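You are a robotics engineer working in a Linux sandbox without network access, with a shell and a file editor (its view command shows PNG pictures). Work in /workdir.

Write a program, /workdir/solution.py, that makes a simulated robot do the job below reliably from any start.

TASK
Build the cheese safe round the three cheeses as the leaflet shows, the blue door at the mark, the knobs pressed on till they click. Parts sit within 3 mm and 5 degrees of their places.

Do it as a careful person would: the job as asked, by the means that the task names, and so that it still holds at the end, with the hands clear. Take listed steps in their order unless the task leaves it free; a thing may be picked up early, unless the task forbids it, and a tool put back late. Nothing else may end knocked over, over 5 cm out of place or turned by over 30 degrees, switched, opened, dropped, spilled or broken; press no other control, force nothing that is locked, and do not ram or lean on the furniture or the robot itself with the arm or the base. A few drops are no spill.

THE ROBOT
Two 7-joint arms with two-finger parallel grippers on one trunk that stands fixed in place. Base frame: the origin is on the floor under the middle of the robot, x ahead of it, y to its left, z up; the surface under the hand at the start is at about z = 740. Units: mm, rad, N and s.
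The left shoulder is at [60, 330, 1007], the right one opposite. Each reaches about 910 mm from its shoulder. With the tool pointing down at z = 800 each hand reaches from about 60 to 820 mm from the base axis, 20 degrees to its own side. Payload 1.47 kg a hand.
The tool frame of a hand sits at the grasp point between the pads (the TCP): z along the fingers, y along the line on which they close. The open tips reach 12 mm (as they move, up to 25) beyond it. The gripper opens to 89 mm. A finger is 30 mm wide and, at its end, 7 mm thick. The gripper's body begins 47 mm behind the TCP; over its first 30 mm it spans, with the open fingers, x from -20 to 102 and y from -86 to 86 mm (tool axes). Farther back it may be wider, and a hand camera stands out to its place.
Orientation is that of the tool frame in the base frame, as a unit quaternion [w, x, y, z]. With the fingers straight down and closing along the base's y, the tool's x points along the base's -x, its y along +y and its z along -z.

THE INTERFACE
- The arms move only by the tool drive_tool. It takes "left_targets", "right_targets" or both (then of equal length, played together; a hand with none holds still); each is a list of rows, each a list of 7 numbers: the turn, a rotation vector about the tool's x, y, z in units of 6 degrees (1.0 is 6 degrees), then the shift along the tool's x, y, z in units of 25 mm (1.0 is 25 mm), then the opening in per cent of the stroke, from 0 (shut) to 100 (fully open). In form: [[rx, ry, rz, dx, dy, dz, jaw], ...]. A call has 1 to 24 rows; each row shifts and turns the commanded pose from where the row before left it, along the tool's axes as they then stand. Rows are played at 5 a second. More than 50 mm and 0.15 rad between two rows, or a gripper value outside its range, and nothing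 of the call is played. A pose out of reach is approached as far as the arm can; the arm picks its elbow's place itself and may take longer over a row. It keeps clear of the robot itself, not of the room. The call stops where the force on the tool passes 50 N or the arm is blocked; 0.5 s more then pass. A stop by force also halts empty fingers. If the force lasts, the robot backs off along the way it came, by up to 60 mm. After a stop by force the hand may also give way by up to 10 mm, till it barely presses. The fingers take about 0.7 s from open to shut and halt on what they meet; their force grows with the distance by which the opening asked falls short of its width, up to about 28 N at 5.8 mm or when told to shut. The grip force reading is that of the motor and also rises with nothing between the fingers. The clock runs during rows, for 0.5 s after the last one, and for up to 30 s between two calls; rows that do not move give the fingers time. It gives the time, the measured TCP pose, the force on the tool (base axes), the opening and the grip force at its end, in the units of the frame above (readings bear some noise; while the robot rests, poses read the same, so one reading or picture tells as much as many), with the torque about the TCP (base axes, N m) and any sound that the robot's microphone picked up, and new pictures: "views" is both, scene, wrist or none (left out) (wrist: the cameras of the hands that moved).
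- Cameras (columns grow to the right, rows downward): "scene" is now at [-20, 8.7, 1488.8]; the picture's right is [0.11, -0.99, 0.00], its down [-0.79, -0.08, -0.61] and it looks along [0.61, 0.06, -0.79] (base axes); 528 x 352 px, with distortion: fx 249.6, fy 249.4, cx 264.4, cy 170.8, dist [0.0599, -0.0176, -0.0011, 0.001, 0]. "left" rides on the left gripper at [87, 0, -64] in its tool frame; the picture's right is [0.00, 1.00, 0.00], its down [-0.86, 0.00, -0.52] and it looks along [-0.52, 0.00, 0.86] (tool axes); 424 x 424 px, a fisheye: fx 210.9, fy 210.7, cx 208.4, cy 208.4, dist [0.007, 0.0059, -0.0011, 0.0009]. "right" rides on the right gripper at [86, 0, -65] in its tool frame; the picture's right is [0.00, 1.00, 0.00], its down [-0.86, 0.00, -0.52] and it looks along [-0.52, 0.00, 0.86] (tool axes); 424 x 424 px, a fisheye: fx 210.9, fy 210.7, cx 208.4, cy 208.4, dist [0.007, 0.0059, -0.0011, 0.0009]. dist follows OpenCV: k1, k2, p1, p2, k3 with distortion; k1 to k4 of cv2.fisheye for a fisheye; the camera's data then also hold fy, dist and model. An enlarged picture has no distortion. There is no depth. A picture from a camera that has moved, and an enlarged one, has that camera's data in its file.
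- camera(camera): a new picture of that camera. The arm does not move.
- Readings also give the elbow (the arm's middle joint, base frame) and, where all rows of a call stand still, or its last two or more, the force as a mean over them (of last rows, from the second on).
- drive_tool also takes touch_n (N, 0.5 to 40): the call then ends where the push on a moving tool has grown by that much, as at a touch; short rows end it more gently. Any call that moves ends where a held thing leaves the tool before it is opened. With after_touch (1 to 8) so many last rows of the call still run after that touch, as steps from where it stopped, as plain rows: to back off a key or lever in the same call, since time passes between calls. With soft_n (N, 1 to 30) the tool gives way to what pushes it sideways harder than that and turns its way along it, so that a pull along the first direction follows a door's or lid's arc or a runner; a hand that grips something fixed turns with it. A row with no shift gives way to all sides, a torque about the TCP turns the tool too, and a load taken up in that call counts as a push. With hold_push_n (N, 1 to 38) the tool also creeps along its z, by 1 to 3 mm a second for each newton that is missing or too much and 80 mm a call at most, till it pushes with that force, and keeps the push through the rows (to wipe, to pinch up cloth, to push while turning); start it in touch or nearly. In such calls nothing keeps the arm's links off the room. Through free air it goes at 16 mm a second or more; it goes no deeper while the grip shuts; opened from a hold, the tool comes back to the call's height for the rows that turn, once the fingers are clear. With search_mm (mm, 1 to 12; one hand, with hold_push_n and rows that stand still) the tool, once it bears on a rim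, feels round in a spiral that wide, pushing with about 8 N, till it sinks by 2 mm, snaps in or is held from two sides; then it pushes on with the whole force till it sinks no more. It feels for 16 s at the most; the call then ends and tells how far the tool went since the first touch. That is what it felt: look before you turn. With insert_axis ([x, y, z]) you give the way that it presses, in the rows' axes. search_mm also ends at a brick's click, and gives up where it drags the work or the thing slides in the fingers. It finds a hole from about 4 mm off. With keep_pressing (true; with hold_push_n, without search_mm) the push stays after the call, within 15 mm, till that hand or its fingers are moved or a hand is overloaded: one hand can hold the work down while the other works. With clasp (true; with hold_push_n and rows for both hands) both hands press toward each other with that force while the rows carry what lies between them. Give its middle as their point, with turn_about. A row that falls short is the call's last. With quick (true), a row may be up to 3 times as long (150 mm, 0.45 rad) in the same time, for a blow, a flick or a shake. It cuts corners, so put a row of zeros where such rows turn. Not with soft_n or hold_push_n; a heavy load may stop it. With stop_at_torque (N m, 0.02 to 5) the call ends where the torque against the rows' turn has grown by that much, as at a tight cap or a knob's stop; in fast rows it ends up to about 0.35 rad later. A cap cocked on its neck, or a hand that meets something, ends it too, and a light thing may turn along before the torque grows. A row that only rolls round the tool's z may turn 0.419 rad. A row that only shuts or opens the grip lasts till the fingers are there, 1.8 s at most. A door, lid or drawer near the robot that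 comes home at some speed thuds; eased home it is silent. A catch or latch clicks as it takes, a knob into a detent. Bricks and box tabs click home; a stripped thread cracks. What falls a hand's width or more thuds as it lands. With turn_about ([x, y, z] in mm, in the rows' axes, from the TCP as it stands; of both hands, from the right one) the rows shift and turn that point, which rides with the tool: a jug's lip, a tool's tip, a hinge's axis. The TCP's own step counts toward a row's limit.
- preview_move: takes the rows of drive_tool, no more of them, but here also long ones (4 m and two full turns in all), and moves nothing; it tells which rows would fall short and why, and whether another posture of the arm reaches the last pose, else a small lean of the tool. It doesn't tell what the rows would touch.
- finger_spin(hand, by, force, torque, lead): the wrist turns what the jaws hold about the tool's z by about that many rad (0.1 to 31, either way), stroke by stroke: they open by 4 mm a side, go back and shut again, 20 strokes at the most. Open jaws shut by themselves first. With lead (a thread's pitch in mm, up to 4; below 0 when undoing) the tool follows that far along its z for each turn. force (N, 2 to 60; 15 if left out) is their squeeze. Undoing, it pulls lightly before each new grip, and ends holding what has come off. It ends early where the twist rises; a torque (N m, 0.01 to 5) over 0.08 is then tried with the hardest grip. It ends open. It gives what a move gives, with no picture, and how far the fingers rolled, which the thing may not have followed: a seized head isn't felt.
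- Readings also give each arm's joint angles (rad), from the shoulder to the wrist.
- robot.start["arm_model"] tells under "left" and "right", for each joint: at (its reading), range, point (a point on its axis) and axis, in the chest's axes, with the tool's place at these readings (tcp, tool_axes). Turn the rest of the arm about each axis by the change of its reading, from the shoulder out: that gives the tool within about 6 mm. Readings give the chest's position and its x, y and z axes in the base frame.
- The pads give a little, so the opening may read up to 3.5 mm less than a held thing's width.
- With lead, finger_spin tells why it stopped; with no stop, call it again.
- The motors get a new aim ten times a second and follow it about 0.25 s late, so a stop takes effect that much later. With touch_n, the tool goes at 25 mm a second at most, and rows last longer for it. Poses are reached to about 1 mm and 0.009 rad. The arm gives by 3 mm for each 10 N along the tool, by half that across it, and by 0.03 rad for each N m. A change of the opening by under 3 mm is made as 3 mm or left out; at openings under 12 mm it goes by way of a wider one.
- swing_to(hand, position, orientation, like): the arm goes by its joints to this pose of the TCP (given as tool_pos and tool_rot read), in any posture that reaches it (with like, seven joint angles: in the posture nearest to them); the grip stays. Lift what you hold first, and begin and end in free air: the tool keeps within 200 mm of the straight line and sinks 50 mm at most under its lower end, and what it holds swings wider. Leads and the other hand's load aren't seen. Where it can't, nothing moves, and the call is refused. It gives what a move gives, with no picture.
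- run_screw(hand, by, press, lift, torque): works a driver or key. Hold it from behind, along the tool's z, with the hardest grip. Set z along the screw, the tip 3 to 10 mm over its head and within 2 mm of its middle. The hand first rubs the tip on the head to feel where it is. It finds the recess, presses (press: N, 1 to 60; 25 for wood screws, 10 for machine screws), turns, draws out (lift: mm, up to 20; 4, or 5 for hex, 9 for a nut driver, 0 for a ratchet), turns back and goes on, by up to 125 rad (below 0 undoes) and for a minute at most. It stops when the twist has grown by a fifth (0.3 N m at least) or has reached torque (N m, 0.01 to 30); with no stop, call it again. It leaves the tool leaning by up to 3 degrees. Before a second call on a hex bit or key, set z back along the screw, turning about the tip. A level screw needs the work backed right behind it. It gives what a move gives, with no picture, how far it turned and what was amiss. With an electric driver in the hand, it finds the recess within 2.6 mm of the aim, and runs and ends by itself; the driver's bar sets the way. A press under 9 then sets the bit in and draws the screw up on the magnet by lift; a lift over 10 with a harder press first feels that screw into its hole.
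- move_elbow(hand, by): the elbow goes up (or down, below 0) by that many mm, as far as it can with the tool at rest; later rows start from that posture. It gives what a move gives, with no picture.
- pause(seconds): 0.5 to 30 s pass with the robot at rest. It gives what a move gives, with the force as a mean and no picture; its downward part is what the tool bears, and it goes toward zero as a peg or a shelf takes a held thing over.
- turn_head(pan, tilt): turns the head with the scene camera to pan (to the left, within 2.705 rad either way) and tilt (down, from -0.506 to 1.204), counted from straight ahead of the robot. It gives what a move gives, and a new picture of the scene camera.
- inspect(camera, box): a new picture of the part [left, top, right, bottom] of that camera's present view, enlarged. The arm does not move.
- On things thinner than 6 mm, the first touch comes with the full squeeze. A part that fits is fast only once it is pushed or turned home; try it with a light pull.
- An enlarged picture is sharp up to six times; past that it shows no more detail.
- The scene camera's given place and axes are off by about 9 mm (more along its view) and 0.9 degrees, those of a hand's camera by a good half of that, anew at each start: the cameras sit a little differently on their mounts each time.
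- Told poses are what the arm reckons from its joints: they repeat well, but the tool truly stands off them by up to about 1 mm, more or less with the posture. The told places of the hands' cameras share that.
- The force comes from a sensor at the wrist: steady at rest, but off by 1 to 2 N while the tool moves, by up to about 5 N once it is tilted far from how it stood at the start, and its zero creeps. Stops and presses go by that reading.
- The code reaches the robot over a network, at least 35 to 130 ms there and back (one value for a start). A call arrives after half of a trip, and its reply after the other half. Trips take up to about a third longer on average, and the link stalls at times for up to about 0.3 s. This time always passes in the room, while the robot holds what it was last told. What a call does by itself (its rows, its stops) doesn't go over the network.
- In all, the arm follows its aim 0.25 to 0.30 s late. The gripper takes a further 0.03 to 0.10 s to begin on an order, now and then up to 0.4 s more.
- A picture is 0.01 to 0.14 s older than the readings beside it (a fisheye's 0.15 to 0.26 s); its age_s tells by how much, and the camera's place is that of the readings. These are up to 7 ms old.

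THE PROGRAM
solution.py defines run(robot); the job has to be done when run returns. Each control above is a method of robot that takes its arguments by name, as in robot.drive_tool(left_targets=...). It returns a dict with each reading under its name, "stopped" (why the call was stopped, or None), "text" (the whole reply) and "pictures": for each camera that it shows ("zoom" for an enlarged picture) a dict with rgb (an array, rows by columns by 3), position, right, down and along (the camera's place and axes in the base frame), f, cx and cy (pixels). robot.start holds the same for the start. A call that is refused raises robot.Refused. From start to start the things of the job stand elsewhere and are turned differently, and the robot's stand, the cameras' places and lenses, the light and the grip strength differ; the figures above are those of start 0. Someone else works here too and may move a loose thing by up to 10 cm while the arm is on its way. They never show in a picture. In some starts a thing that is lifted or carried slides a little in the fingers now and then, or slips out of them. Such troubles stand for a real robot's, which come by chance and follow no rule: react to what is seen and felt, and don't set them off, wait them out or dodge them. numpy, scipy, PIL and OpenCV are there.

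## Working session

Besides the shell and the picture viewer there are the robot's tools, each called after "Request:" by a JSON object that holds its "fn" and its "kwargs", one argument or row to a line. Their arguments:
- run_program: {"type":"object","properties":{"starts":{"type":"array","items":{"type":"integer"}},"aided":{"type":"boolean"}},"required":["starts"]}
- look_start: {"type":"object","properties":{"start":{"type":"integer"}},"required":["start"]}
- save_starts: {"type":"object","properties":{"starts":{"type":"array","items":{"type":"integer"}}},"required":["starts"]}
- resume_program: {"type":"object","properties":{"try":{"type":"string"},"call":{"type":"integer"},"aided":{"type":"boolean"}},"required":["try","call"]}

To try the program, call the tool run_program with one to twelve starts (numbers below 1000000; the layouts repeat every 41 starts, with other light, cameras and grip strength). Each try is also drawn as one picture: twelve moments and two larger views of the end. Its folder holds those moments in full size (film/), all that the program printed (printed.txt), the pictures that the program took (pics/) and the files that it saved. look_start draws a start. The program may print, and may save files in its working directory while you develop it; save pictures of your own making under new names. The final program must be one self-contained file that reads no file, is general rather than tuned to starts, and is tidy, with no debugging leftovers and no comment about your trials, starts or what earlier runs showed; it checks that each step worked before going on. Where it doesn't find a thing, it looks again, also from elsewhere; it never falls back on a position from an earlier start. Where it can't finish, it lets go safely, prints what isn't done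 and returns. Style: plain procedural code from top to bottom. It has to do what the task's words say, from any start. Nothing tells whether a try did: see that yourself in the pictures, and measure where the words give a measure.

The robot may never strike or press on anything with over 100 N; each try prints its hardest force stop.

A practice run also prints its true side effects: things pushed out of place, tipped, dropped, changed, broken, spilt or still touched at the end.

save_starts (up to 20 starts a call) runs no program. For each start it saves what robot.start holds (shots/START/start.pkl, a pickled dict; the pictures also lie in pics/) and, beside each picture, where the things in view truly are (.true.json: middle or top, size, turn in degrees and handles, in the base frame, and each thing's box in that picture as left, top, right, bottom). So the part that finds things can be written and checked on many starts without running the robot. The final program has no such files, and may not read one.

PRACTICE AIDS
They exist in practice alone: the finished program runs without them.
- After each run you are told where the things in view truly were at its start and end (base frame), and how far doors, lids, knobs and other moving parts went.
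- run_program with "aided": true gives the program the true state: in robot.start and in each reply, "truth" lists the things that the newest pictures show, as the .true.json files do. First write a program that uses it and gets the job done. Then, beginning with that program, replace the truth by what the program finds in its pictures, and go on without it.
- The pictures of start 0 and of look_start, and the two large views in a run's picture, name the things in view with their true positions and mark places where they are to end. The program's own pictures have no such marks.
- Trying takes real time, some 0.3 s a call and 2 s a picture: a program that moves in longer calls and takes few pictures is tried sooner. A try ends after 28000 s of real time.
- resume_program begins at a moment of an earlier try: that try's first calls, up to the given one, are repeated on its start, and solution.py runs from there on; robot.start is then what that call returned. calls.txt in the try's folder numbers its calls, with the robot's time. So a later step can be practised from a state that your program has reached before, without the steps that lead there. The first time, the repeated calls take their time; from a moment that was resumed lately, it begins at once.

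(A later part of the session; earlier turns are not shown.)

```bash
cd /workdir && cat src/d_motion.py
```

```text
# ---------------------------------------------------------------- moving

def call(command, **arguments):
    try:
        reply = getattr(link["robot"], command)(**arguments)
    except link["robot"].Refused as refusal:
        raise Trouble("the robot refused: %s" % refusal)
    link["now"].update(reply)
    link["heard"] += " ".join(line for line in reply["text"].splitlines() if line.startswith("heard"))
    return reply


def tool(hand):
    pose = frame(*link["now"][hand + "_tool_pos"])
    pose[:3, :3] = Rotation.from_quat(np.roll(link["now"][hand + "_tool_rot"], -1)).as_matrix()
    return pose


def opening(hand):
    return link["now"][hand + "_gripper_width"]


def force(hand):
    return np.array(link["now"][hand + "_contact_force"], float)


def wrist_of(hand, pose):
    return pose[..., :3, 3] - HAND_LENGTH * pose[..., :3, 2] - SHOULDER[hand]


def heading(hand, pose):
    wrist = wrist_of(hand, pose)
    return np.degrees(np.arctan2(wrist[..., 1], wrist[..., 0]))


def wrist_turn(hand, pose):
    return wrap(yaw_of(pose) - heading(hand, pose))


def spare_reach(hand, pose):
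    wrist = wrist_of(hand, pose)
    along = (wrist * pose[..., :3, 2]).sum(-1)
    return UPPER_ARM + FOREARM - np.hypot(along, np.sqrt((wrist ** 2).sum(-1) - along ** 2) - WRIST_OFFSET)


def within_reach(hand, pose, spare=6.0):
    """The pose, drawn level toward the shoulder as far as the arm needs."""
    inward = frame(yaw=heading(hand, pose))[:3, 0]
    for _ in range(8):
        pose = frame(*inward * min(spare_reach(hand, pose) - spare, 0.0)) @ pose
    return pose


def swing(hand, pose):
    """Go by the joints to a pose, in the plain posture with the elbow up."""
    wrist, side = wrist_of(hand, pose), np.sign(SHOULDER[hand][1])
    out = np.hypot(*wrist[:2]) - WRIST_OFFSET
    span, lean = np.hypot(out, wrist[2]), np.arctan2(out, wrist[2])
    upper = lean - np.arccos((UPPER_ARM ** 2 + span ** 2 - FOREARM ** 2) / (2 * UPPER_ARM * span)) - 0.177
    fore = lean + np.arccos((FOREARM ** 2 + span ** 2 - UPPER_ARM ** 2) / (2 * FOREARM * span)) + 0.223
    like = [-side * np.radians(heading(hand, pose)), upper, 0.0, fore - upper, 0.0, np.pi - fore,
            side * np.radians(wrist_turn(hand, pose))]
    call("swing_to", hand=hand, position=pose[:3, 3].tolist(), like=[float(angle) for angle in like],
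         orientation=np.roll(Rotation.from_matrix(pose[:3, :3]).as_quat(), 1).tolist())


def drive(hand, poses, pace=40.0, **options):
    """Take the tool from where it stands through the poses, `pace` mm a row. Tells why it stopped, if it did."""
    rows, here = [], tool(hand)
    for pose in poses:
        whole = untwist(inv(here) @ pose)
        count = int(max(np.linalg.norm(whole[:3]) / pace, np.linalg.norm(whole[3:]) / min(8.4, pace / 2))) + 1
        marks = [between(here, pose, index / count) for index in range(count + 1)]
        for before, after in zip(marks, marks[1:]):
            step = untwist(inv(before) @ after)
            rows.append(np.r_[step[3:] / 6, step[:3] / 25, np.clip(100 * jaw[hand] / STROKE, 0, 100)].tolist())
        here = pose
    for first in range(0, len(rows), 24):
        stopped = call("drive_tool", **{hand + "_targets": rows[first:first + 24]}, **options)["stopped"]
        check_load(hand, stopped)
        if stopped:
            return stopped
    return None


def empty(hand, kind):
    """Whether the fingers have closed farther than a thing of some kind would let them."""
    return opening(hand) < max(HANDLING[kind][0] - 4.5, jaw[hand] + 0.9)


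def check_load(hand, stopped):
    """Notice if the held thing has left the fingers. Right over a seat, it is likely to have fallen into that;
    anywhere else it has to be searched for."""
    if hand not in load:
        return
    name, held = load[hand]
    if empty(hand, kind_of(name)) or "left the tool" in (stopped or ""):
        link["fell"] = tool(hand) @ held
        for place, holder in (link["taken from"], link["bound for"]):
            if holder and name != "roof" and apart(link["fell"], place) < 8:
                things[name], seat[name] = place, holder
        del load[hand]
        fallen.add(name)
        raise Trouble("the %s slipped out of the fingers" % kind_of(name))


def rise(hand, height, pace=20.0, **options):
    return drive(hand, [raised(tool(hand), height)], pace, **options)


def set_jaw(hand, width):
    jaw[hand] = width
    drive(hand, [tool(hand)])


def hand_points(width):
    return skin(hand_solids(width) + CAMERA_SOLIDS, 14.0)


def body_of(hand):
    """Points on the hand and on what it holds, in the tool's axes."""
    if hand not in load:
        return np.vstack([hand_points(opening(hand)), hand_points(jaw[hand])])
    name, held = load[hand]
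    return np.vstack([hand_points(opening(hand)), apply(held, skin(SOLIDS[kind_of(name)], 12.0))])


def room_for(body, pose, solids):
    """How far points that ride with the tool stay from the solids and from all below them, up to 60 mm."""
    points, room = apply(pose, body), 60.0
    for place, solid in solids:
        middle, size = apply(place, solid.mean(0)), np.abs(place[:3, :3]) @ (solid[1] - solid[0]) / 2
        near = points[(points[:, 2] < middle[2] + size[2] + room) & (np.abs(points - middle)[:, :2] < size[:2] + room).all(1)]
        room = np.min(distance_to(np.maximum(near, [-np.inf, -np.inf, middle[2]]), [(place, solid)]), initial=room)
    return float(room)


def column(hand, pose, height):
    """Poses from one straight up to a height, bent toward the shoulder where the arm ends."""
    spare = min(6.0, spare_reach(hand, pose))
    return [within_reach(hand, raised(pose, up), spare)
            for up in np.linspace(0, height - pose[2, 3], int((height - pose[2, 3]) / 38) + 2)]


def crossing(hand, start, end):
    """Poses between two, turning the way that the wrist allows."""
    turn = wrist_turn(hand, end) - wrist_turn(hand, start) + heading(hand, end) - heading(hand, start)
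    count = int(max(np.linalg.norm(end[:3, 3] - start[:3, 3]) / 38, abs(turn) / 7.5)) + 1
    unturned = end.copy()
    unturned[:3, :3] = frame(yaw=-turn)[:3, :3] @ end[:3, :3]
    poses = [between(start, unturned, index / count) for index in range(count + 1)]
    for index, pose in enumerate(poses):
        pose[:3, :3] = frame(yaw=turn * index / count)[:3, :3] @ pose[:3, :3]
    return [within_reach(hand, pose, min(6.0, spare_reach(hand, start), spare_reach(hand, end))) for pose in poses]


def distinct(poses):
    return [pose for before, pose in zip(poses, poses[1:]) if not np.allclose(before, pose, atol=1e-3)]


def travel(hand, goal):
    """Go to a pose by the lowest way that is clear of everything, feeling the way down where it is narrow."""
    start, body, solids = tool(hand), body_of(hand), all_but()
    at_ends = min(room_for(body, start, solids), room_for(body, goal, solids))
    ways = []
    for height in max(start[2, 3], goal[2, 3]) + np.array([0, 20, 45, 75, 110, 150, 200, 260, 320]):
        up, down = column(hand, start, height), column(hand, goal, height)[::-1]
        across = crossing(hand, up[-1], down[0])
        short = len(across) <= 3 and height == max(start[2, 3], goal[2, 3])
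        overhead = min(room_for(body, pose, solids) for pose in across) - (min(at_ends - 1, 20) if short else 20)
        spare = min(overhead, min(room_for(body, pose, solids) for pose in up + down) - min(at_ends - 1, 8), 0)
        ways.append((spare, min(overhead - SLIDING_ROOM * (hand in load and not short), 0), up + across, down))
        if ways[-1][:2] == (0, 0) or height > 1150:
            break
    spare, _, over, down = max(ways, key=lambda way: way[:2])
    if spare < -6 or room_for(body, goal, solids) < 0:
        raise Trouble("no clear way for the %s hand" % hand)
    roomy = len(list(itertools.takewhile(lambda pose: room_for(body, pose, solids) > 11, down[1:]))) + 1
    pace = 25.0 if hand in load and load[hand][0] in KNOBS else 40.0
    if (drive(hand, distinct([start] + over + down[:roomy]), pace) or drive(hand, distinct(down[roomy - 1:]), touch_n=8.0)
            or np.linalg.norm(tool(hand)[:3, 3] - goal[:3, 3]) > 8):
        raise Trouble("the %s hand was stopped on its way" % hand)


def park_pose(hand):
    side = np.sign(SHOULDER[hand][1])
    return grip(300, 500 * side, 1100, 90 * side)


def twisted(hand):
    """Whether the arm has wound itself far from the plain posture."""
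    return abs(link["now"][hand + "_joint angles"][2]) > 1.4


def park(hand):
    """Take the hand out of the way, and unwind the arm there."""
    try:
        travel(hand, park_pose(hand))
    except Trouble:
        if room_for(body_of(hand), raised(tool(hand), -50), all_but()) < 30:
            raise
    swing(hand, park_pose(hand))
```

```bash
cd /workdir && cat src/e_find.py
```

```text
# ---------------------------------------------------------------- finding things

def zoom(camera, eye, points):
    """An enlarged picture of the part of a camera's view that shows the points."""
    lens = link["lens", camera]
    size = np.array(lens["soft"].shape[1::-1], float)
    local = apply(inv(eye), points)
    flat = np.clip(local[:, :2] / np.maximum(local[:, 2:], 1.0), -1.3, 1.3)
    half = size * max(np.max(np.ptp(flat, axis=0) / size) / 2, (0.33 if camera in SHOULDER else 0.15) / size[1])
    window = (flat.min(0) + flat.max(0)) / 2 + half * np.array([[-1, -1], [1, -1], [1, 1], [-1, 1]])
    pixels = np.clip(project(lens, np.eye(4), np.c_[window, np.ones(4)]), 0, size)
    left, top = np.maximum(pixels[0], [pixels[3, 0], pixels[1, 1]])
    right, bottom = np.minimum(pixels[2], [pixels[1, 0], pixels[3, 1]])
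    if min(right - left, bottom - top) < 20:
        return picture(call("camera", camera=camera)["pictures"][camera], camera)
    return picture(call("inspect", camera=camera, box=[left, top, right, bottom])["pictures"]["zoom"], camera)


def look(hand, points=None):
    """A picture from a hand at rest: the whole view, or enlarged round the points."""
    call("pause", seconds=0.5)
    if points is None:
        return picture(call("camera", camera=hand)["pictures"][hand], hand)
    return zoom(hand, tool(hand) @ link["holder", hand] @ twist(mount[hand]), points)


def overview():
    """Pictures of the table from the head."""
    whole = link["head"] = picture(call("turn_head", pan=next(link["pans"]), tilt=0.85)["pictures"]["scene"], "scene")
    tiles = [lattice(xs, ys, [TABLE, TABLE + 60]) for xs in ((260, 610), (590, 980))
             for ys in ((-650, -210), (-230, 210), (190, 630))]
    return [whole] + [zoom("scene", eye_of(whole), tile) for tile in tiles]


def riders(name):
    return [other for other in things if seat.get(other) == name]


def relocate(name, pose):
    """Note a thing's new place; what stands in it goes along. Once the roof is on, it stands for the whole safe."""
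    if name == "roof" and name in fitted:
        name, pose = "base", pose @ inv(things[name]) @ things["base"]
    for other in riders(name):
        things[other] = pose @ inv(things[name]) @ things[other]
    things[name] = pose


def pattern(name):
    """The coloured patches of a thing together with all that stands in it."""
    others, kind = riders(name), kind_of(name)
    return (ON_WOOD if kind in ROUND and footing(name)[2, 3] > TABLE + 5 else PATCHES)[kind] + [
        (colour, 2 * weight / max(len(others), 4), np.round(apply(inv(things[name]) @ things[other], points)))
        for other in others for colour, weight, points in PATCHES[kind_of(other)] if weight > 0]


def loose(names):
    return [name for name in names if name in things and name not in seat]


def missing():
    held = [name for name, _ in load.values()]
    return [name for name in LARGE + CHEESES + KNOBS if name not in things and name not in held]


def find_edge(pics):
    xs, ys = np.arange(150.0, 700.0, 2.0), np.arange(-300.0, 301.0, 20.0)
    green = cv2.erode(plan_view(pics, "green", xs, ys, TABLE - 35), np.ones((7, 1), np.uint8)) > 0.7
    link["edge"] = theilslopes(xs[green.argmax(0)] - 6, ys, method="joint")[:2]


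def forget(name):
    for other in riders(name) + [name]:
        del things[other]
        seat.pop(other, None)


def accounted_for():
    return all_but() + [(pose, box(-12, 12, -12, 12, 0, KNOB_TOP)) for pose in refuted]


def survey(pics):
    """Look in pictures for the things whose places are not known."""
    survey_roof(pics)
    for name in [name for name in missing() if name in LARGE]:
        things[name] = np.eye(4)
        for other, place in RACKED.get(name, {}).items():
            things[other], seat[other] = place, name
        sweep = {"leaflet": 44, "post rack": 90}.get(name, 180)
        (score, pose), = spot(pics, pattern(name), TOP, np.arange(-sweep, sweep, 3) - 90)
        relocate(name, pose)
        if score < LEAST_SCORE[name]:
            forget(name)
    for kind in ROUND:
        wanted = [name for name in missing() if kind_of(name) == kind]
        if wanted:
            found = spot(pics, PATCHES[kind], TOP, count=len(wanted), known=accounted_for())
            things.update({name: pose for name, (score, pose) in zip(wanted, found) if score > LEAST_SCORE[kind]})
    survey_tops(pics)


def top_of_safe():
    return "roof" if "roof" in fitted else "base"


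def survey_roof(pics):
    """Look for the fallen roof near where it fell: on the table, and on the posts."""
    if "roof" in fallen and "roof" not in things:
        (x, y), yaws = link["fell"][:2, 3], yaw_of(link["fell"]) + np.arange(-45, 46, 3)
        score, pose = max((spot(pics, PATCHES["roof"], (x - 180, x + 180, y - 180, y + 180), yaws, z=z)[0]
                           for z in (TABLE, TABLE + BASE_TOP + POST_TOP + 10)), key=lambda found: found[0])
        if score > 0.5:
            things["roof"] = pose


def survey_tops(pics):
    """Look for fallen cheeses and knobs on the roof and on the open base."""
    for holder, name in itertools.product(sorted({"roof", top_of_safe()}), sorted(fallen)):
        if holder in things and kind_of(name) in ROUND and name not in things:
            (x, y, z), solid = things[holder][:3, 3], SOLIDS[holder][0]
            found = spot(pics, ON_WOOD[kind_of(name)], (x - 145, x + 145, y - 145, y + 145), count=5,
                         z=z + solid[1, 2], known=accounted_for())
            found = [pose for score, pose in found if score > 0.5 and np.abs((inv(things[holder]) @ pose)[:2, 3]).max() < 100]
            if found:
                things[name] = found[0]


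def fit_large(pics, name):
    """Fit a large thing where it is thought to be, and round about. Gives the best pose and its merit:
    the share of its edges that was found, less a little for lying far off."""
    home, best, most = things[name], things[name], 0.0
    for x, y, spans in [(0, 0, (1.5,))] + [(x, y, (7, 2)) for x, y in itertools.product((0, -11, 11), repeat=2)]:
        pose = frame(x, y) @ home
        for span in spans:
            relocate(name, pose)
            pose, share = fit(pics, name, pose, [span, span, 0, 0, 0, 0.7 * span], [span, span, 0.5, 0.1, 0.1, 2],
                              others=all_but(name) + carried())
            pose = upright(pose, home[2, 3])
        merit = share - 0.003 * apart(pose, home)
        if merit > most + 0.015:
            best, most = pose, merit
        if most > 0.95 and len(spans) > 1:
            break
    relocate(name, home)
    return best, most


def refine(pics, name):
    """Better the place of a large thing by its edges in the head's enlarged pictures."""
    pose, share = fit_large(pics[1:], name)
    if share > 0.6:
        relocate(name, pose)


def follow(pics, name):
    """Look whether a thing has been moved a little way, and note where to. Tells whether it has."""
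    (x, y, z), yaw, known = footing(name)[:3, 3], yaw_of(footing(name)), all_but(name, *riders(name))
    yaws = [yaw] if kind_of(name) in ROUND else yaw + np.arange(-45, 46, 3)
    (stays, _), = spot(pics, pattern(name), (x - 3, x + 3, y - 3, y + 3), [yaw], z=z, known=known)
    (score, pose), = spot(pics, pattern(name), (x - 135, x + 135, y - 135, y + 135), yaws, z=z, known=known)
    if score < max(LEAST_SCORE[kind_of(name)], stays + 0.1):
        return False
    relocate(name, pose)
    return True


def on_table(points):
    """How far points lie behind the table's front edge."""
    return points[..., 0] - np.polyval(link["edge"], points[..., 1])


def adjust(camera, pics, poses, spread, base_known):
    """Find the error of a camera's place, and with it the base's place, from the base's edges in its pictures.
    `spread` is what the camera's shift, its turn and the arm's own error in each view may amount to."""
    scale = np.r_[np.repeat(spread[:2], 3), np.full(3, 0.01 if base_known else 1e3), np.full(3 * len(pics), spread[2])]
    matches = [edge_matches(pic, pose, *outline(pic, "base", pose, EDGES["base"], []), 2, True)
               for pic, pose in zip(pics, poses)]

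    def misses(values):
        base = things["base"] @ frame(values[6], values[7], 0, values[8])
        eyes = [frame(*error) @ pic["told"] @ twist(values[:6]) for pic, error in zip(pics, values[9:].reshape(-1, 3))]
        pixels = np.concatenate([((project(pic, eye, apply(base, points)) - found) * normals).sum(1)
                                 for pic, eye, (points, found, normals) in zip(pics, eyes, matches)])
        return np.r_[pixels / (1 + (pixels / 0.5) ** 2) ** 0.25, values / scale]

    solved = least_squares(misses, np.r_[mount[camera], np.zeros(len(scale) - 6)], x_scale="jac")
    mount[camera] = solved.x[:6]
    relocate("base", things["base"] @ frame(solved.x[6], solved.x[7], 0, solved.x[8]))
    return max(np.median(np.abs(solved.fun)) / 0.6, np.abs(solved.x[9:]).max() / 2.5) < 1


def corners_of(solids, margin):
    return np.vstack([apply(pose, lattice(*(solid + [[-margin], [margin]]).T)) for pose, solid in solids])


def carried():
    return [(tool(hand) @ held, solid) for hand, (name, held) in load.items() for solid in SOLIDS[kind_of(name)]]


def fit_base(pics, pose, depth, others=()):
    """Lay the base on pictures from a camera whose place is not yet known: it may be nearer or farther by `depth`."""
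    way = (eye_of(pics[0]) - pose)[:3, 3]
    return max((fit(pics, "base", frame(*way / np.linalg.norm(way) * nearer) @ pose, [9, 9, 0, 0, 0, 4], [9, 9, 9, 1, 1, 4],
                    others=others) for nearer in np.linspace(-depth, depth, 9)), key=lambda found: found[1])


def calibrate(hand):
    """Look at the base from four sides to learn how the hand's camera sits."""
    pics, poses = [], []
    for turn, aside in ((-85, 0), (-25, 70), (25, -70), (85, 0)):
        facing = heading(hand, grip(*things["base"][:3, 3]))
        view = frame(*things["base"][:2, 3], 0, facing) @ grip(-10, aside, TABLE + 245, turn)
        travel(hand, within_reach(hand, view, 15))
        pic = look(hand, corners_of(solids_of(["base"]), 20))
        x, y = things["base"][:2, 3]
        (_, pose), = spot([pic], PATCHES["base"], (x - 130, x + 130, y - 130, y + 130), TURNS)
        pose, share = fit_base([pic], pose, 22, all_but("base"))
        if share < 0.7:
            raise Trouble("the %s camera does not see the base" % hand)
        if apart(pose, things["base"]) > 20:
            relocate("base", upright(pose, TABLE))
        pics.append(pic)
        poses.append(pose)
    relocate("base", upright(poses[-1], TABLE))
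    if not adjust(hand, pics, poses, (5.0, 0.35, 0.5), False):
        mount[hand] = np.zeros(6)
        raise Trouble("the views of the base do not agree")


def register_head(pics):
    """Learn how the head's camera sits from the base, whose place is known."""
    mount["scene"] = np.zeros(6)
    (_, pose), = spot(pics, PATCHES["base"], TOP, TURNS)
    tiles = [pic for pic in pics[1:] if len(outline(pic, "base", pose, EDGES["base"], [])[0]) > 40]
    pose, _ = fit_base(tiles, pose, 52)
    for _ in range(2):
        adjust("scene", tiles, [pose] * len(tiles), (10.0, 0.7, 0.01), True)
        pose, share = fit(tiles, "base", things["base"], [2, 2, 0, 0, 0, 1], [3, 3, 3, 1, 1, 1])
    if share < 0.8:
        raise Trouble("the head does not see the base plainly")


def recognise_round(pic, name, others):
    """Measure a cheese or knob, whether it stands or has toppled."""
    kind, (x, y, z) = kind_of(name), footing(name)[:3, 3]
    (score, foot), = spot([pic], pattern(name), (x - 15, x + 15, y - 15, y + 15), [yaw_of(footing(name))], 1, 1.5, z, others)
    span, best, most = 0.65 * ROUND[kind][2][0], None, 0.7
    for lean, lift in RESTS[kind]:
        if lift and not BASE_TOP - 1 < z - TABLE < BASE_TOP + 1:
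            continue
        rest, turning = raised(resting(kind, lean), lift), 0 < lean < 180
        for turn in range(0, 360, 30) if turning else (0,):
            start = foot @ frame(yaw=turn) @ rest
            pose, share = fit([pic], kind, start, [span, span, 0, 0, 0, 18 * turning],
                              [4, 4, 2, turning, turning, 18 * turning], others=others, pivot=inv(rest))
            if share > most + 0.03 * turning:
                best, most = raised(pose, start[2, 3] - pose[2, 3]), share
        if lean == 0 and most > 0.84:
            break
    return best if score + most > 0.5 * LEAST_SCORE[kind] + 0.65 else None


def recognise_fallen_roof(pic, others):
    """Measure the roof where it may lie flat, on the tips of the pins, or askew on something."""
    level = upright(things["roof"], TABLE + (BASE_TOP + POST_TOP) * (things["roof"][2, 3] > TABLE + 100))
    starts = [level, raised(level, PIN_TOP - POST_TOP)] + [level @ twist([0, 0, 11, x, y, 0]) for x, y, _ in circle(0, 0, 7, 0, 8)]
    for span in (16, 5):
        found = sorted((fit([pic], "roof", start, [span, span, 0, 0, 0, span / 3], [span, span, 6, 3, 3, 2], others=others)
                        for start in starts), key=lambda one: -one[1])
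        starts = [pose for pose, _ in found[:3]]
    return starts[0] if found[0][1] > 0.6 else None


def recognise_racked(pic, name, others):
    """Measure a post or sheet in its rack. A sheet may lean to either side of its slot."""
    kind, place = kind_of(name), things[seat[name]] @ RACKED[seat[name]][name]
    if kind == "post":
        pose, share = fit([pic], kind, place, [3, 3, 0, 0, 0, 2], others=others)
        return turned_by_grooves(pic, pose) if share > 0.4 else None
    found = [fit([pic], kind, place @ twist([0, 0, 0, lean, 0, 0]), [1, 4, 0, 0, 0, 2], others=others) for lean in (0, 2.7, -2.7)]
    pose, share = max(found, key=lambda one: one[1] - 0.02 * lean_of(one[0]))
    return pose if share > 0.55 else None


def recognise(pic, name):
    """Measure a thing close to where it is thought to be. Gives its pose, or None."""
    kind, others = kind_of(name), all_but(name) + carried()
    if kind in ROUND:
        return recognise_round(pic, name, others)
    if name == "roof" and name in fallen:
        return recognise_fallen_roof(pic, others)
    if seat.get(name) in RACKED:
        return recognise_racked(pic, name, others)
    if kind in HELD_EDGES:
        pose, share = fit([pic], kind, things[name], [3, 3, 0, 0, 0, 3], edges=HELD_EDGES[kind], others=others)
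    else:
        pose, share = fit_large([pic], name)
    return pose if share > 0.55 + 0.15 * (apart(pose, things[name]) > 8) else None


def locate(hand, name, pic=None):
    """Look at a thing from the hand. Tells whether it is where it was thought to be; if not, notes where it went."""
    if seat.get(name) in RACKED and not locate(hand, seat[name]):
        return False
    points = corners_of(solids_of([name]), 18)
    points[:, 2] = np.maximum(points[:, 2], points[:, 2].max() - 60)
    pic, before = pic or look(hand, points), things[name]
    pose = recognise(pic, name)
    if pose is not None:
        turned = np.linalg.norm(untwist(inv(before) @ pose)[3:])
        near = apart(pose, before) < 18 + 12 * (kind_of(name) in ROUND) and turned < 20
        relocate(name, pose)
        return near
    if name not in fallen and follow([look(hand)], seat.get(name, name)):
        return False
    if kind_of(name) in ROUND and name not in seat:
        refuted.append(footing(name))
    if name in fallen or (kind_of(name) in ROUND and name not in seat):
        forget(name)
    raise Trouble("the %s is not where it was" % kind_of(name))


def fit_load(hand, pic, held, span, slack):
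    """Lay the held thing on a picture, first across the jaws and then between them. Gives its pose in the
    tool's axes and its merit: the share of its edges that was found, less a little for having slid,
    most of all sideways."""
    name, before = load[hand]
    kind, pose = kind_of(name), tool(hand) @ held
    free = np.array([1, 1, 1, 1, kind not in ROUND, 1])
    across = np.array([0, 1, 0, 1, 0, 1])
    for wide, near in ((span * across, slack * across), (span * free * (1 - across), slack * free)):
        pose, share = fit([pic], kind, pose, wide, near, HELD_EDGES.get(kind), all_but(), inv(held))
    slide = untwist(inv(tool(hand)) @ pose @ inv(before))
    way = tool(hand)[:3, :3] @ slide[:3]
    return inv(tool(hand)) @ pose, share - 0.003 * (abs(way[2]) + 3 * np.hypot(*way[:2]) + abs(slide[4]))


def search_load(hand, pic, slack):
    """Find the held thing in a picture, wherever in the jaws it may have slid."""
    name, held = load[hand]
    depths, tips = ((0, 10), (0,)) if kind_of(name) in ROUND else ((0, 12, 24), range(-24, 25, 8))
    starts = [twist([x, 0, z, 0, tip, 0]) @ held for x in (0, -10, 10) for z in depths for tip in tips]
    for count in (6, 2, 1):
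        found = sorted((fit_load(hand, pic, start, [6, 0, 7, 0, 5, 0], slack) for start in starts), key=lambda one: -one[1])
        starts = [pose for pose, _ in found[:count]]
    if found[0][1] < (0.58 if pic["camera"] == "scene" else 0.45):
        raise Trouble("the %s is not seen in the fingers" % kind_of(name))
    load[hand] = name, starts[0]


def edge_on(hand):
    """Whether the hand holds a sheet by its faces, so that its camera sees only the edge, which tells little."""
    name, held = load[hand]
    return kind_of(name) in ("panel", "door") and not by_ends(name, inv(held))


def measure_load(hand):
    """See how the held thing lies in the fingers now."""
    name, held = load[hand]
    pic = look(hand, corners_of(carried(), 12))
    if edge_on(hand):
        load[hand] = name, fit_load(hand, pic, held, [0, 2, 0, 0, 0, 0], [0.5, 1, 0, 0.5, 0, 0.7])[0]
    else:
        search_load(hand, pic, [2, 1, 2, 0.5, 2, 0.7])
    link["hanging"] = force(hand)[2]


def wake(robot):
    link.update({"robot": robot, "now": dict(robot.start), "heard": "", "at work": "right", "bound for": (None, None),
                 "pans": itertools.cycle((0.0, 0.1, -0.1))})
    for camera, raw in robot.start["pictures"].items():
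        link["lens", camera], mount[camera] = picture(raw, camera), np.zeros(6)
    for hand in SHOULDER:
        link["holder", hand], jaw[hand] = inv(tool(hand)) @ link["lens", hand]["told"], STROKE
```

```bash
cd /workdir && cat src/f_plan.py src/z_run.py
```

```text
# ---------------------------------------------------------------- planning

def pinch(low, width, yaw=0.0, tilt=0.0, x=0.0, y=0.0):
    """Tool pose that holds a thing of some width with the lowest corner of the fingers at the height `low`."""
    lean = np.radians(tilt)
    return grip(x, y, low + 15 * abs(np.sin(lean)) + 8 * np.cos(lean), yaw, tilt) @ frame(z=8 - finger_reach(width))


# For each kind: its width in the jaws, their opening round it, how far the empty hand stays above its grip,
# how far it is lifted to come free, and how high it is held over its place.
HANDLING = {"cheese": (50, 68, 48, 25, 80), "post": (24, 42, 72, 30, 46), "panel": (6, 22, 52, 32, 160),
            "roof": (14, 40, 40, 20, 32), "knob": (19, 42, 40, 20, 40), "door": (14, 32, 48, 32, 168)}
LIGHT_GRIP = {"knob": 17.0}   # the opening asked for; fingers that are told to shut would flick a sliding knob away
SAME_TURNS = {"cheese": range(0, 360, 15), "knob": range(0, 360, 15), "panel": (0, 180), "door": (0, 180),
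              "post": (0,), "roof": (0,)}

# Grasps as (cost, tool pose). Deep ones come cheapest, since a thing may slide in the fingers.
GRIPS = {
    "cheese": [(abs(tilt) / 8, pinch(6, 50, 0, tilt)) for tilt in (0, 12, -12, 24)],
    "post": [(abs(tilt) / 6 + (39 - depth) / 3, pinch(POST_TOP - depth, 24, yaw, tilt))
             for depth in (39, 25) for yaw in (0, 90, 180, 270) for tilt in (0, 12, -12, 24, -24)],
    "panel": [(abs(tilt) / 5 + x / 15 + (38 - depth) / 4, pinch(PANEL_TOP - depth, 6, 0, tilt, x)) for depth in (38, 30, 20)
              for tilt, x in ((0, 0), (7, 0), (-7, 0), (-14, 10), (0, 46), (-7, 42), (-14, 36), (-21, 35))],
    "roof": [(abs(tilt) / 6, pinch(ROOF_TOP + 1.5, 14, yaw, tilt)) for yaw in (0, 180) for tilt in (0, 10, -10, 20)],
    "knob": [(abs(tilt) / 6 + x / 2, pinch(2.5, 19, 0, tilt, x))
             for tilt, x in ((0, 0), (12, 0), (-12, 0), (24, 0), (-24, 0), (36, 0), (-12, 9))],
    "door": [(abs(tilt) / 6 + (36 - depth) / 2, pinch(DOOR_TOP - depth, 14, 0, tilt))
             for depth in (36, 29) for tilt in (0, 8, -8, 16, 24)]
    + [(16 + abs(tilt) / 8, pinch(DOOR_FRAME + 1.5, 2 * HALF_BLOCK, 90, tilt)) for tilt in (0, 8, 16, 24, -8, -16)],
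}

# Grasps for a toppled cheese or knob whose top leans toward +x. The first can right it; the others only move it.
LYING_GRIPS = {
    "cheese": [(0, pinch(17.5, 50, 0, -15, -1))]
    + [(6 + abs(tilt) / 6, pinch(15, 50, yaw, tilt)) for yaw in (0, 180) for tilt in (0, 15, -15, 30)],
    "knob": [(0, pinch(2, 19, 0, -15, 6))]
    + [(6 + abs(tilt) / 6 + abs(x) / 6, frame(yaw=yaw) @ pinch(2, 19, 0, tilt, x)) for yaw in (0, 90, 180, 270)
       for tilt, x in ((0, 0), (15, 0), (-15, 0), (30, 0), (0, 9), (0, -9), (-12, 9))],
}

# The base is slid by the walls of two rings, or by the wall of one: (cost, width, tool pose).
SLIDING_GRIPS = [(0, 27, pinch(BASE_TOP + 0.8, 27, yaw + flip, 0, x, y))
                 for x, y, yaw in ((0, -31.5, 90), (18.2, 0, 30), (-18.2, 0, 150)) for flip in (0, 180)] + [
    (2, 7, frame(x, y, 0, outward + turn) @ pinch(BASE_TOP + 0.8, 7, flip, 0, 0, 27.5))
    for (x, y), outward in zip(RINGS, (0, 120, -120)) for turn in (-80, -40, 0, 40, 80) for flip in (0, 180)]

PLACES = {
    "cheese": [frame(x, y, BASE_TOP) for x, y in RINGS],
    "post": [frame(x, y, BASE_TOP, yaw) for x, y, yaw in CORNERS],
    "panel": [frame(80, 0, BASE_TOP, 90), frame(0, 80, BASE_TOP), frame(-80, 0, BASE_TOP, 90)],
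    "roof": [frame(z=BASE_TOP + POST_TOP)],
    "knob": [frame(1.05 * x, 1.05 * y, BASE_TOP + POST_TOP + ROOF_TOP) for x, y, _ in CORNERS],
    "door": [frame(0, -80, BASE_TOP)],
}
HANDS = {"cheese": ("right", "left"), "post": ("left", "right"), "panel": ("left",), "roof": ("right",),
         "knob": ("right", "left"), "door": ("left",)}
BARRED = 100.0


def by_ends(kind, grasp):
    return kind == "door" and abs(grasp[0, 1]) > 0.7


def handling(kind, grasp):
    """A door that stands too far off to be taken by its faces is taken by the ends of its block, with wider jaws."""
    return (2 * HALF_BLOCK, 70, 36) + HANDLING[kind][3:] if by_ends(kind, grasp) else HANDLING[kind]


def strain(hand, poses):
    """How ill tool poses suit an arm: near 0 if they are easy, BARRED if they cannot be taken."""
    spare, turn = spare_reach(hand, poses), np.abs(wrist_turn(hand, poses))
    return 3 * ramp(spare, 35, 5) + (turn / 140) ** 2 + 6 * ramp(turn, 140, 165) + BARRED * ((spare < 5) | (turn > 165))


def best_pose(hand, poses, lift, width, solids):
    """The cheapest (cost, pose) of some tool poses, from each of which the hand has to rise by `lift`."""
    body, best = hand_points(width), (BARRED, poses[0])
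    costs = [strain(hand, raised(pose, lift)) + abs(wrap(yaw_of(pose) - yaw_of(tool(hand)))) / 200 for pose in poses]
    for index in np.argsort(costs):
        if costs[index] < best[0]:
            room = room_for(body, poses[index], solids)
            best = min(best, (costs[index] + 4 * ramp(room, 16, 2) + BARRED * (room < 2), poses[index]),
                       key=lambda option: option[0])
    return best


def best_hold(hand, kind, pose, grasp, lift, solids):
    """The cheapest (cost, tool pose) that holds a thing of some kind standing at `pose` by a given grasp."""
    turns = SAME_TURNS[kind] if abs(pose[2, 2]) > 0.9 else (0,)
    return best_pose(hand, [pose @ frame(yaw=turn) @ grasp for turn in turns], lift, handling(kind, grasp)[1], solids)


def best_delivery(hand, names, goal, grasp):
    """The cheapest (cost, tool pose) to set one of some like things at its goal. With the door, the fingers may meet the roof."""
    kind = kind_of(names[0])
    return best_hold(hand, kind, goal, grasp, HANDLING[kind][4], all_but(*names, *["roof"] * (kind == "door")))


def choose_grasp(names, goal, hands):
    """The cheapest (cost, hand, name, tool pose) to take one of some like things and set it at the goal."""
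    kind, best = kind_of(names[0]), (BARRED, None, None, None)
    for hand, (cost, grasp) in itertools.product(hands, (LYING_GRIPS if lying(names[0]) else GRIPS)[kind]):
        cost, grasp = cost + 2.0 * (hand != link["at work"]), inv(things[names[0]]) @ footing(names[0]) @ grasp
        if cost < best[0] and goal is not None:
            cost += best_delivery(hand, names, goal, grasp)[0]
        for name in names:
            if cost < best[0]:
                more, pose = best_hold(hand, kind, things[name], grasp, handling(kind, grasp)[2], all_but(name))
                best = min(best, (cost + more + apart(pose, tool(hand)) / 300, hand, name, pose), key=lambda option: option[0])
    return best


def base_room(poses, solids):
    """How far the base stays from the solids at each of some poses."""
    own = lattice([-105, 105], [-105, 105], [5]) @ poses[:, :3, :3].transpose(0, 2, 1) + poses[:, None, :3, 3]
    theirs = (corners_of(solids, 0) * [1, 1, 0] + [0, 0, TABLE + 15] - poses[:, None, :3, 3]) @ poses[:, :3, :3]
    return np.minimum(distance_to(own, solids).min(1), distance_to(theirs, [(np.eye(4), SOLIDS["base"][0])]).min(1))


def slide_path(site, solids):
    """The (room, poses) of the roomiest of a few ways for the base to a site."""
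    base, shares = things["base"], np.linspace(0, 1, 37)
    (x, y, _), turn = base[:3, 3], wrap(yaw_of(site) - yaw_of(base))
    best = (-np.inf, [base])
    for sideways, turning in itertools.product((1, 0.6, 1.7), (1, 0.5, 2.2)):
        path = [frame(x + (site[0, 3] - x) * share, y + (site[1, 3] - y) * share ** sideways, TABLE,
                      yaw_of(base) + turn * share ** turning) for share in shares]
        rooms = base_room(np.array(path), solids)
        room = 20.0 if rooms.min() > rooms[0] - 1 else min(rooms.min(), 20.0)
        best = max(best, (room, path[::3]), key=lambda option: option[0])
        if room > min(19, rooms[-1] - 1):
            break
    return best


def in_the_way(path):
    """The cheeses and knobs that the base would run into, and the knobs that would end too close to it."""
    swept = [(pose, SOLIDS["base"][0]) for pose in path]
    gap = {name: distance_to(raised(things[name], 15)[:3, 3], swept[1:]) for name in loose(CHEESES + KNOBS)}
    return [name for name in gap if (len(path) > 1 and gap[name] < (36 if name in CHEESES else 20))
            or (name in KNOBS and distance_to(raised(things[name], 15)[:3, 3], swept[-1:]) < 85)]


def sliding_grip(path):
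    """The cheapest (cost, hand, width, grasp) by which a hand can slide the base along a path."""
    solids = all_but("base", *CHEESES, *KNOBS)
    options = sorted(((cost + strain(hand, np.array(path) @ grasp).max() + 2.0 * (hand == "left"), hand, width, grasp)
                      for hand in SHOULDER for cost, width, grasp in SLIDING_GRIPS
                      if np.abs(np.diff(wrist_turn(hand, np.array(path) @ grasp))).max() < 90),
                     key=lambda option: option[0])
    for cost, hand, width, grasp in options:
        body = hand_points(width + 20)
        if cost < BARRED and all(room_for(body, pose @ grasp, solids) > 10 for pose in path[::2]):
            return cost, hand, width, grasp
    return BARRED, None, None, None


def site_strain(sites):
    """How hard it would be to build on the base at each of some poses."""
    total = 0.0
    for kind in ("post", "panel", "roof", "knob", "door"):
        for place in PLACES[kind]:
            over, costs = sites @ raised(place, HANDLING[kind][4]), []
            for hand, (cost, grasp) in itertools.product(HANDS[kind], GRIPS[kind]):
                grasps = np.array([frame(yaw=turn) @ grasp for turn in SAME_TURNS[kind][::3 if kind == "knob" else 1]])
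                if kind in things:
                    cost += strain(hand, raised(things[kind] @ grasps, handling(kind, grasp)[2])).min()
                costs += [cost + strain(hand, over @ turned) for turned in grasps]
            total += (0.3 if kind in ("post", "knob") else 1.0) * np.min(costs, axis=0)
    return total


def choose_site():
    """Where to build: the path of the base to a place that both hands reach well, as short as may be."""
    base, fixed = things["base"], solids_of(["post rack", "panel rack", "roof", "leaflet"])
    spots = lattice(np.arange(420, 660, 10), np.arange(-180, 180, 10), [0])
    yaws = [yaw_of(base)] + [yaw for yaw in range(-180, 180, 15) if abs(wrap(yaw - yaw_of(base))) < 120]
    sites = np.tile(np.array([frame(z=TABLE, yaw=yaw) for yaw in yaws]), (len(spots), 1, 1, 1))
    sites[..., :2, 3] = spots[:, None, :2]
    sites = np.concatenate([[base], sites.reshape(-1, 4, 4)])
    corners = lattice([-105, 105], [-105, 105], [0]) @ sites[:, :3, :3].transpose(0, 2, 1) + sites[:, None, :3, 3]
    room, inside = base_room(sites, fixed), on_table(corners).min(1)
    usable = (room > 8) & (inside > -10)
    usable[0] = True
    sites, room, inside = sites[usable], room[usable], inside[usable]
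    costs = (site_strain(sites) + 4 * ramp(room, 35, 8) + 5 * ramp(inside, 20, -10)
             + np.linalg.norm(sites[:, :2, 3] - base[:2, 3], axis=1) / 100 + np.abs(wrap(yaw_of(sites) - yaw_of(base))) / 40)
    stuck = {name for name in loose(CHEESES + KNOBS) if choose_grasp([name], None, ("right",))[1] is None}
    best = (np.inf, [base])
    for index in np.argsort(costs)[:600]:
        if costs[index] >= best[0]:
            break
        room, path = slide_path(sites[index], fixed) if index else (20.0, [base])
        blockers = in_the_way(path)
        cost = costs[index] + 6 * ramp(room, 18, 2) + 0.8 * len(blockers) + 20 * len(stuck.intersection(blockers))
        if cost < best[0] and room > 4:
            best = min(best, (cost + (2 + 0.3 * sliding_grip(path)[0] if index else 0), path), key=lambda option: option[0])
    return best[1]


def free_place(hand, name, near, path):
    """A good place on the table for a cheese or knob: close to a pose, and off the path of the base."""
    points = lattice(np.arange(300, 720, 12), np.arange(-120, 560, 12) * np.sign(SHOULDER[hand][1]), [TABLE + 5])
    room = np.min([distance_to(points, all_but(name, *CHEESES, *KNOBS)) - 20, on_table(points) - 40,
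                   distance_to(points, solids_of([other for other in loose(CHEESES + KNOBS) if other != name])),
                   distance_to(points, [(pose, SOLIDS["base"][0]) for pose in path]) - 30], axis=0)
    far = np.linalg.norm(points[:, :2] - SHOULDER[hand][:2], axis=1)
    cost = np.linalg.norm(points[:, :2] - near[:2, 3], axis=1) + 20 * np.maximum(60 - room, 0) + 5 * np.maximum(far - 620, 0)
    return frame(*points[cost.argmin(), :2], TABLE)


# ---------------------------------------------------------------- the job

def search(pics):
    """Find all that is missing: in the head's pictures first, then from the hands, also behind the safe."""
    survey(pics)
    x, y = things["base"][:2, 3]
    for hand, side in (("right", -1), ("left", 1)):
        for view in ((x + 90, y + 60 * side), (430, 330 * side), (560, 150 * side), (480, -80 * side)):
            if missing():
                take_turn(hand)
                hover(hand, grip(*view, TABLE, heading(hand, grip(*view, TABLE))), 290)
                survey([look(hand)])
    if missing():
        refuted.clear()
        raise Trouble("the %s is not seen" % kind_of(missing()[0]))


def find_kit():
    """Find everything on the table, and learn from the base how the cameras sit."""
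    for hand in SHOULDER:
        swing(hand, park_pose(hand))
    things.clear()
    pics = overview()
    survey(pics)
    if "base" not in things:
        raise Trouble("the base is not seen")
    take_turn("right")
    register_head(pics)
    find_edge(pics)
    for name in loose(list(things)):
        if name != "base":
            forget(name)
    search(pics)
    for name in ("roof", *RACKED):
        refine(pics, name)


def place_base():
    """Slide the base to where both hands reach it well, with what is in its way set aside."""
    for _ in range(6):
        path = choose_site()
        for name in in_the_way(path):
            goal = free_place("right", name, things[name], path)
            set_down(pick_up([name], goal, ("right",)), goal)
        if len(path) > 1:
            slide_base(path)
        if apart(things["base"], path[-1]) < 12 and abs(wrap(yaw_of(things["base"]) - yaw_of(path[-1]))) < 6:
            return
    raise Trouble("the base does not slide to its place")


def install(names, put, place):
    """Take one of some like parts and put it into a place on the base."""
    goal = things["base"] @ place
    link["bound for"] = goal, "base"
    waiting = [name for name in names if name in things and name not in fitted]
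    misplaced = [name for name in waiting if seat.get(name) == "base" or name in fallen]
    hand = link["at work"]
    if hand not in load:
        hand = pick_up(misplaced or waiting, goal, HANDS[kind_of(names[0])])
    name, _ = load[hand]
    put(hand, place)
    fitted.append(name)


def install_roof():
    if not load and "roof" in things and things["roof"][2, 3] < TABLE + 100:
        inspect_safe("right")
    install(["roof"], put_roof, PLACES["roof"][0])


def clear_hand():
    """Put away what is held, and take the hand out of the way."""
    hand = link["at work"]
    if hand in load:
        name, _ = load[hand]
        if kind_of(name) in ROUND:
            set_down(hand, free_place(hand, name, tool(hand), [things["base"]]))
        else:
            set_down(hand, *link["home", name])
    park(hand)


def look_again():
    """See from the head whether the large things are still in their places, and find what is missing."""
    clear_hand()
    pics = overview()
    for name in loose(["base", "roof", "post rack", "panel rack"]):
        shown = top_of_safe() if name == "base" else name
        if name not in fallen and fit_large(pics[1:], shown)[1] < 0.6 and follow(pics, name):
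            refine(pics, shown)
    search(pics)


def persist(step, *arguments):
    """Do a step. After a mishap, look afresh and try again; a thing still in the hand gets a second try first."""
    for attempt in range(9):
        try:
            if attempt and step is not find_kit and not (load and attempt % 2 and step is not place_base):
                look_again()
            return step(*arguments)
        except Trouble as trouble:
            reason = trouble
    raise reason


def far_first(kind):
    return sorted(PLACES[kind], key=lambda place: -apart(things["base"] @ place, frame(*SHOULDER["left"])))


def build():
    persist(find_kit)
    persist(place_base)
    for names, put in ((CHEESES, put_cheese), (POSTS, put_post), (PANELS, put_panel)):
        for place in far_first(kind_of(names[0])):
            persist(install, names, put, place)
    persist(install_roof)
    for place in far_first("knob"):
        persist(install, KNOBS, put_knob, place)
        persist(press, fitted[-1])
    persist(install, ["door"], put_door, PLACES["door"][0])


def abandon():
    """Leave what is held on a free part of the table, whichever way it hangs, and take the hand away."""
    hand = link["at work"]
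    if hand in load:
        name, held = load[hand]
        place = free_place(hand, name, tool(hand), [things["base"]])
        pose = frame(*(place - tool(hand) @ held)[:3, 3]) @ tool(hand)
        hover(hand, pose, 90)
        stand_on_table(hand, pose @ held, 90)
    park(hand)


def run(robot):
    wake(robot)
    try:
        build()
    except Trouble as trouble:
        left = [name for name in CHEESES + POSTS + PANELS + ["roof"] + KNOBS + ["door"] if name not in fitted]
        print("Stopped because %s. Not done: %s." % (trouble, ", ".join(left)))
    for finish in (clear_hand, abandon):
        try:
            return finish()
        except Trouble as trouble:
            print("The hand is not yet clear: %s." % trouble)
```

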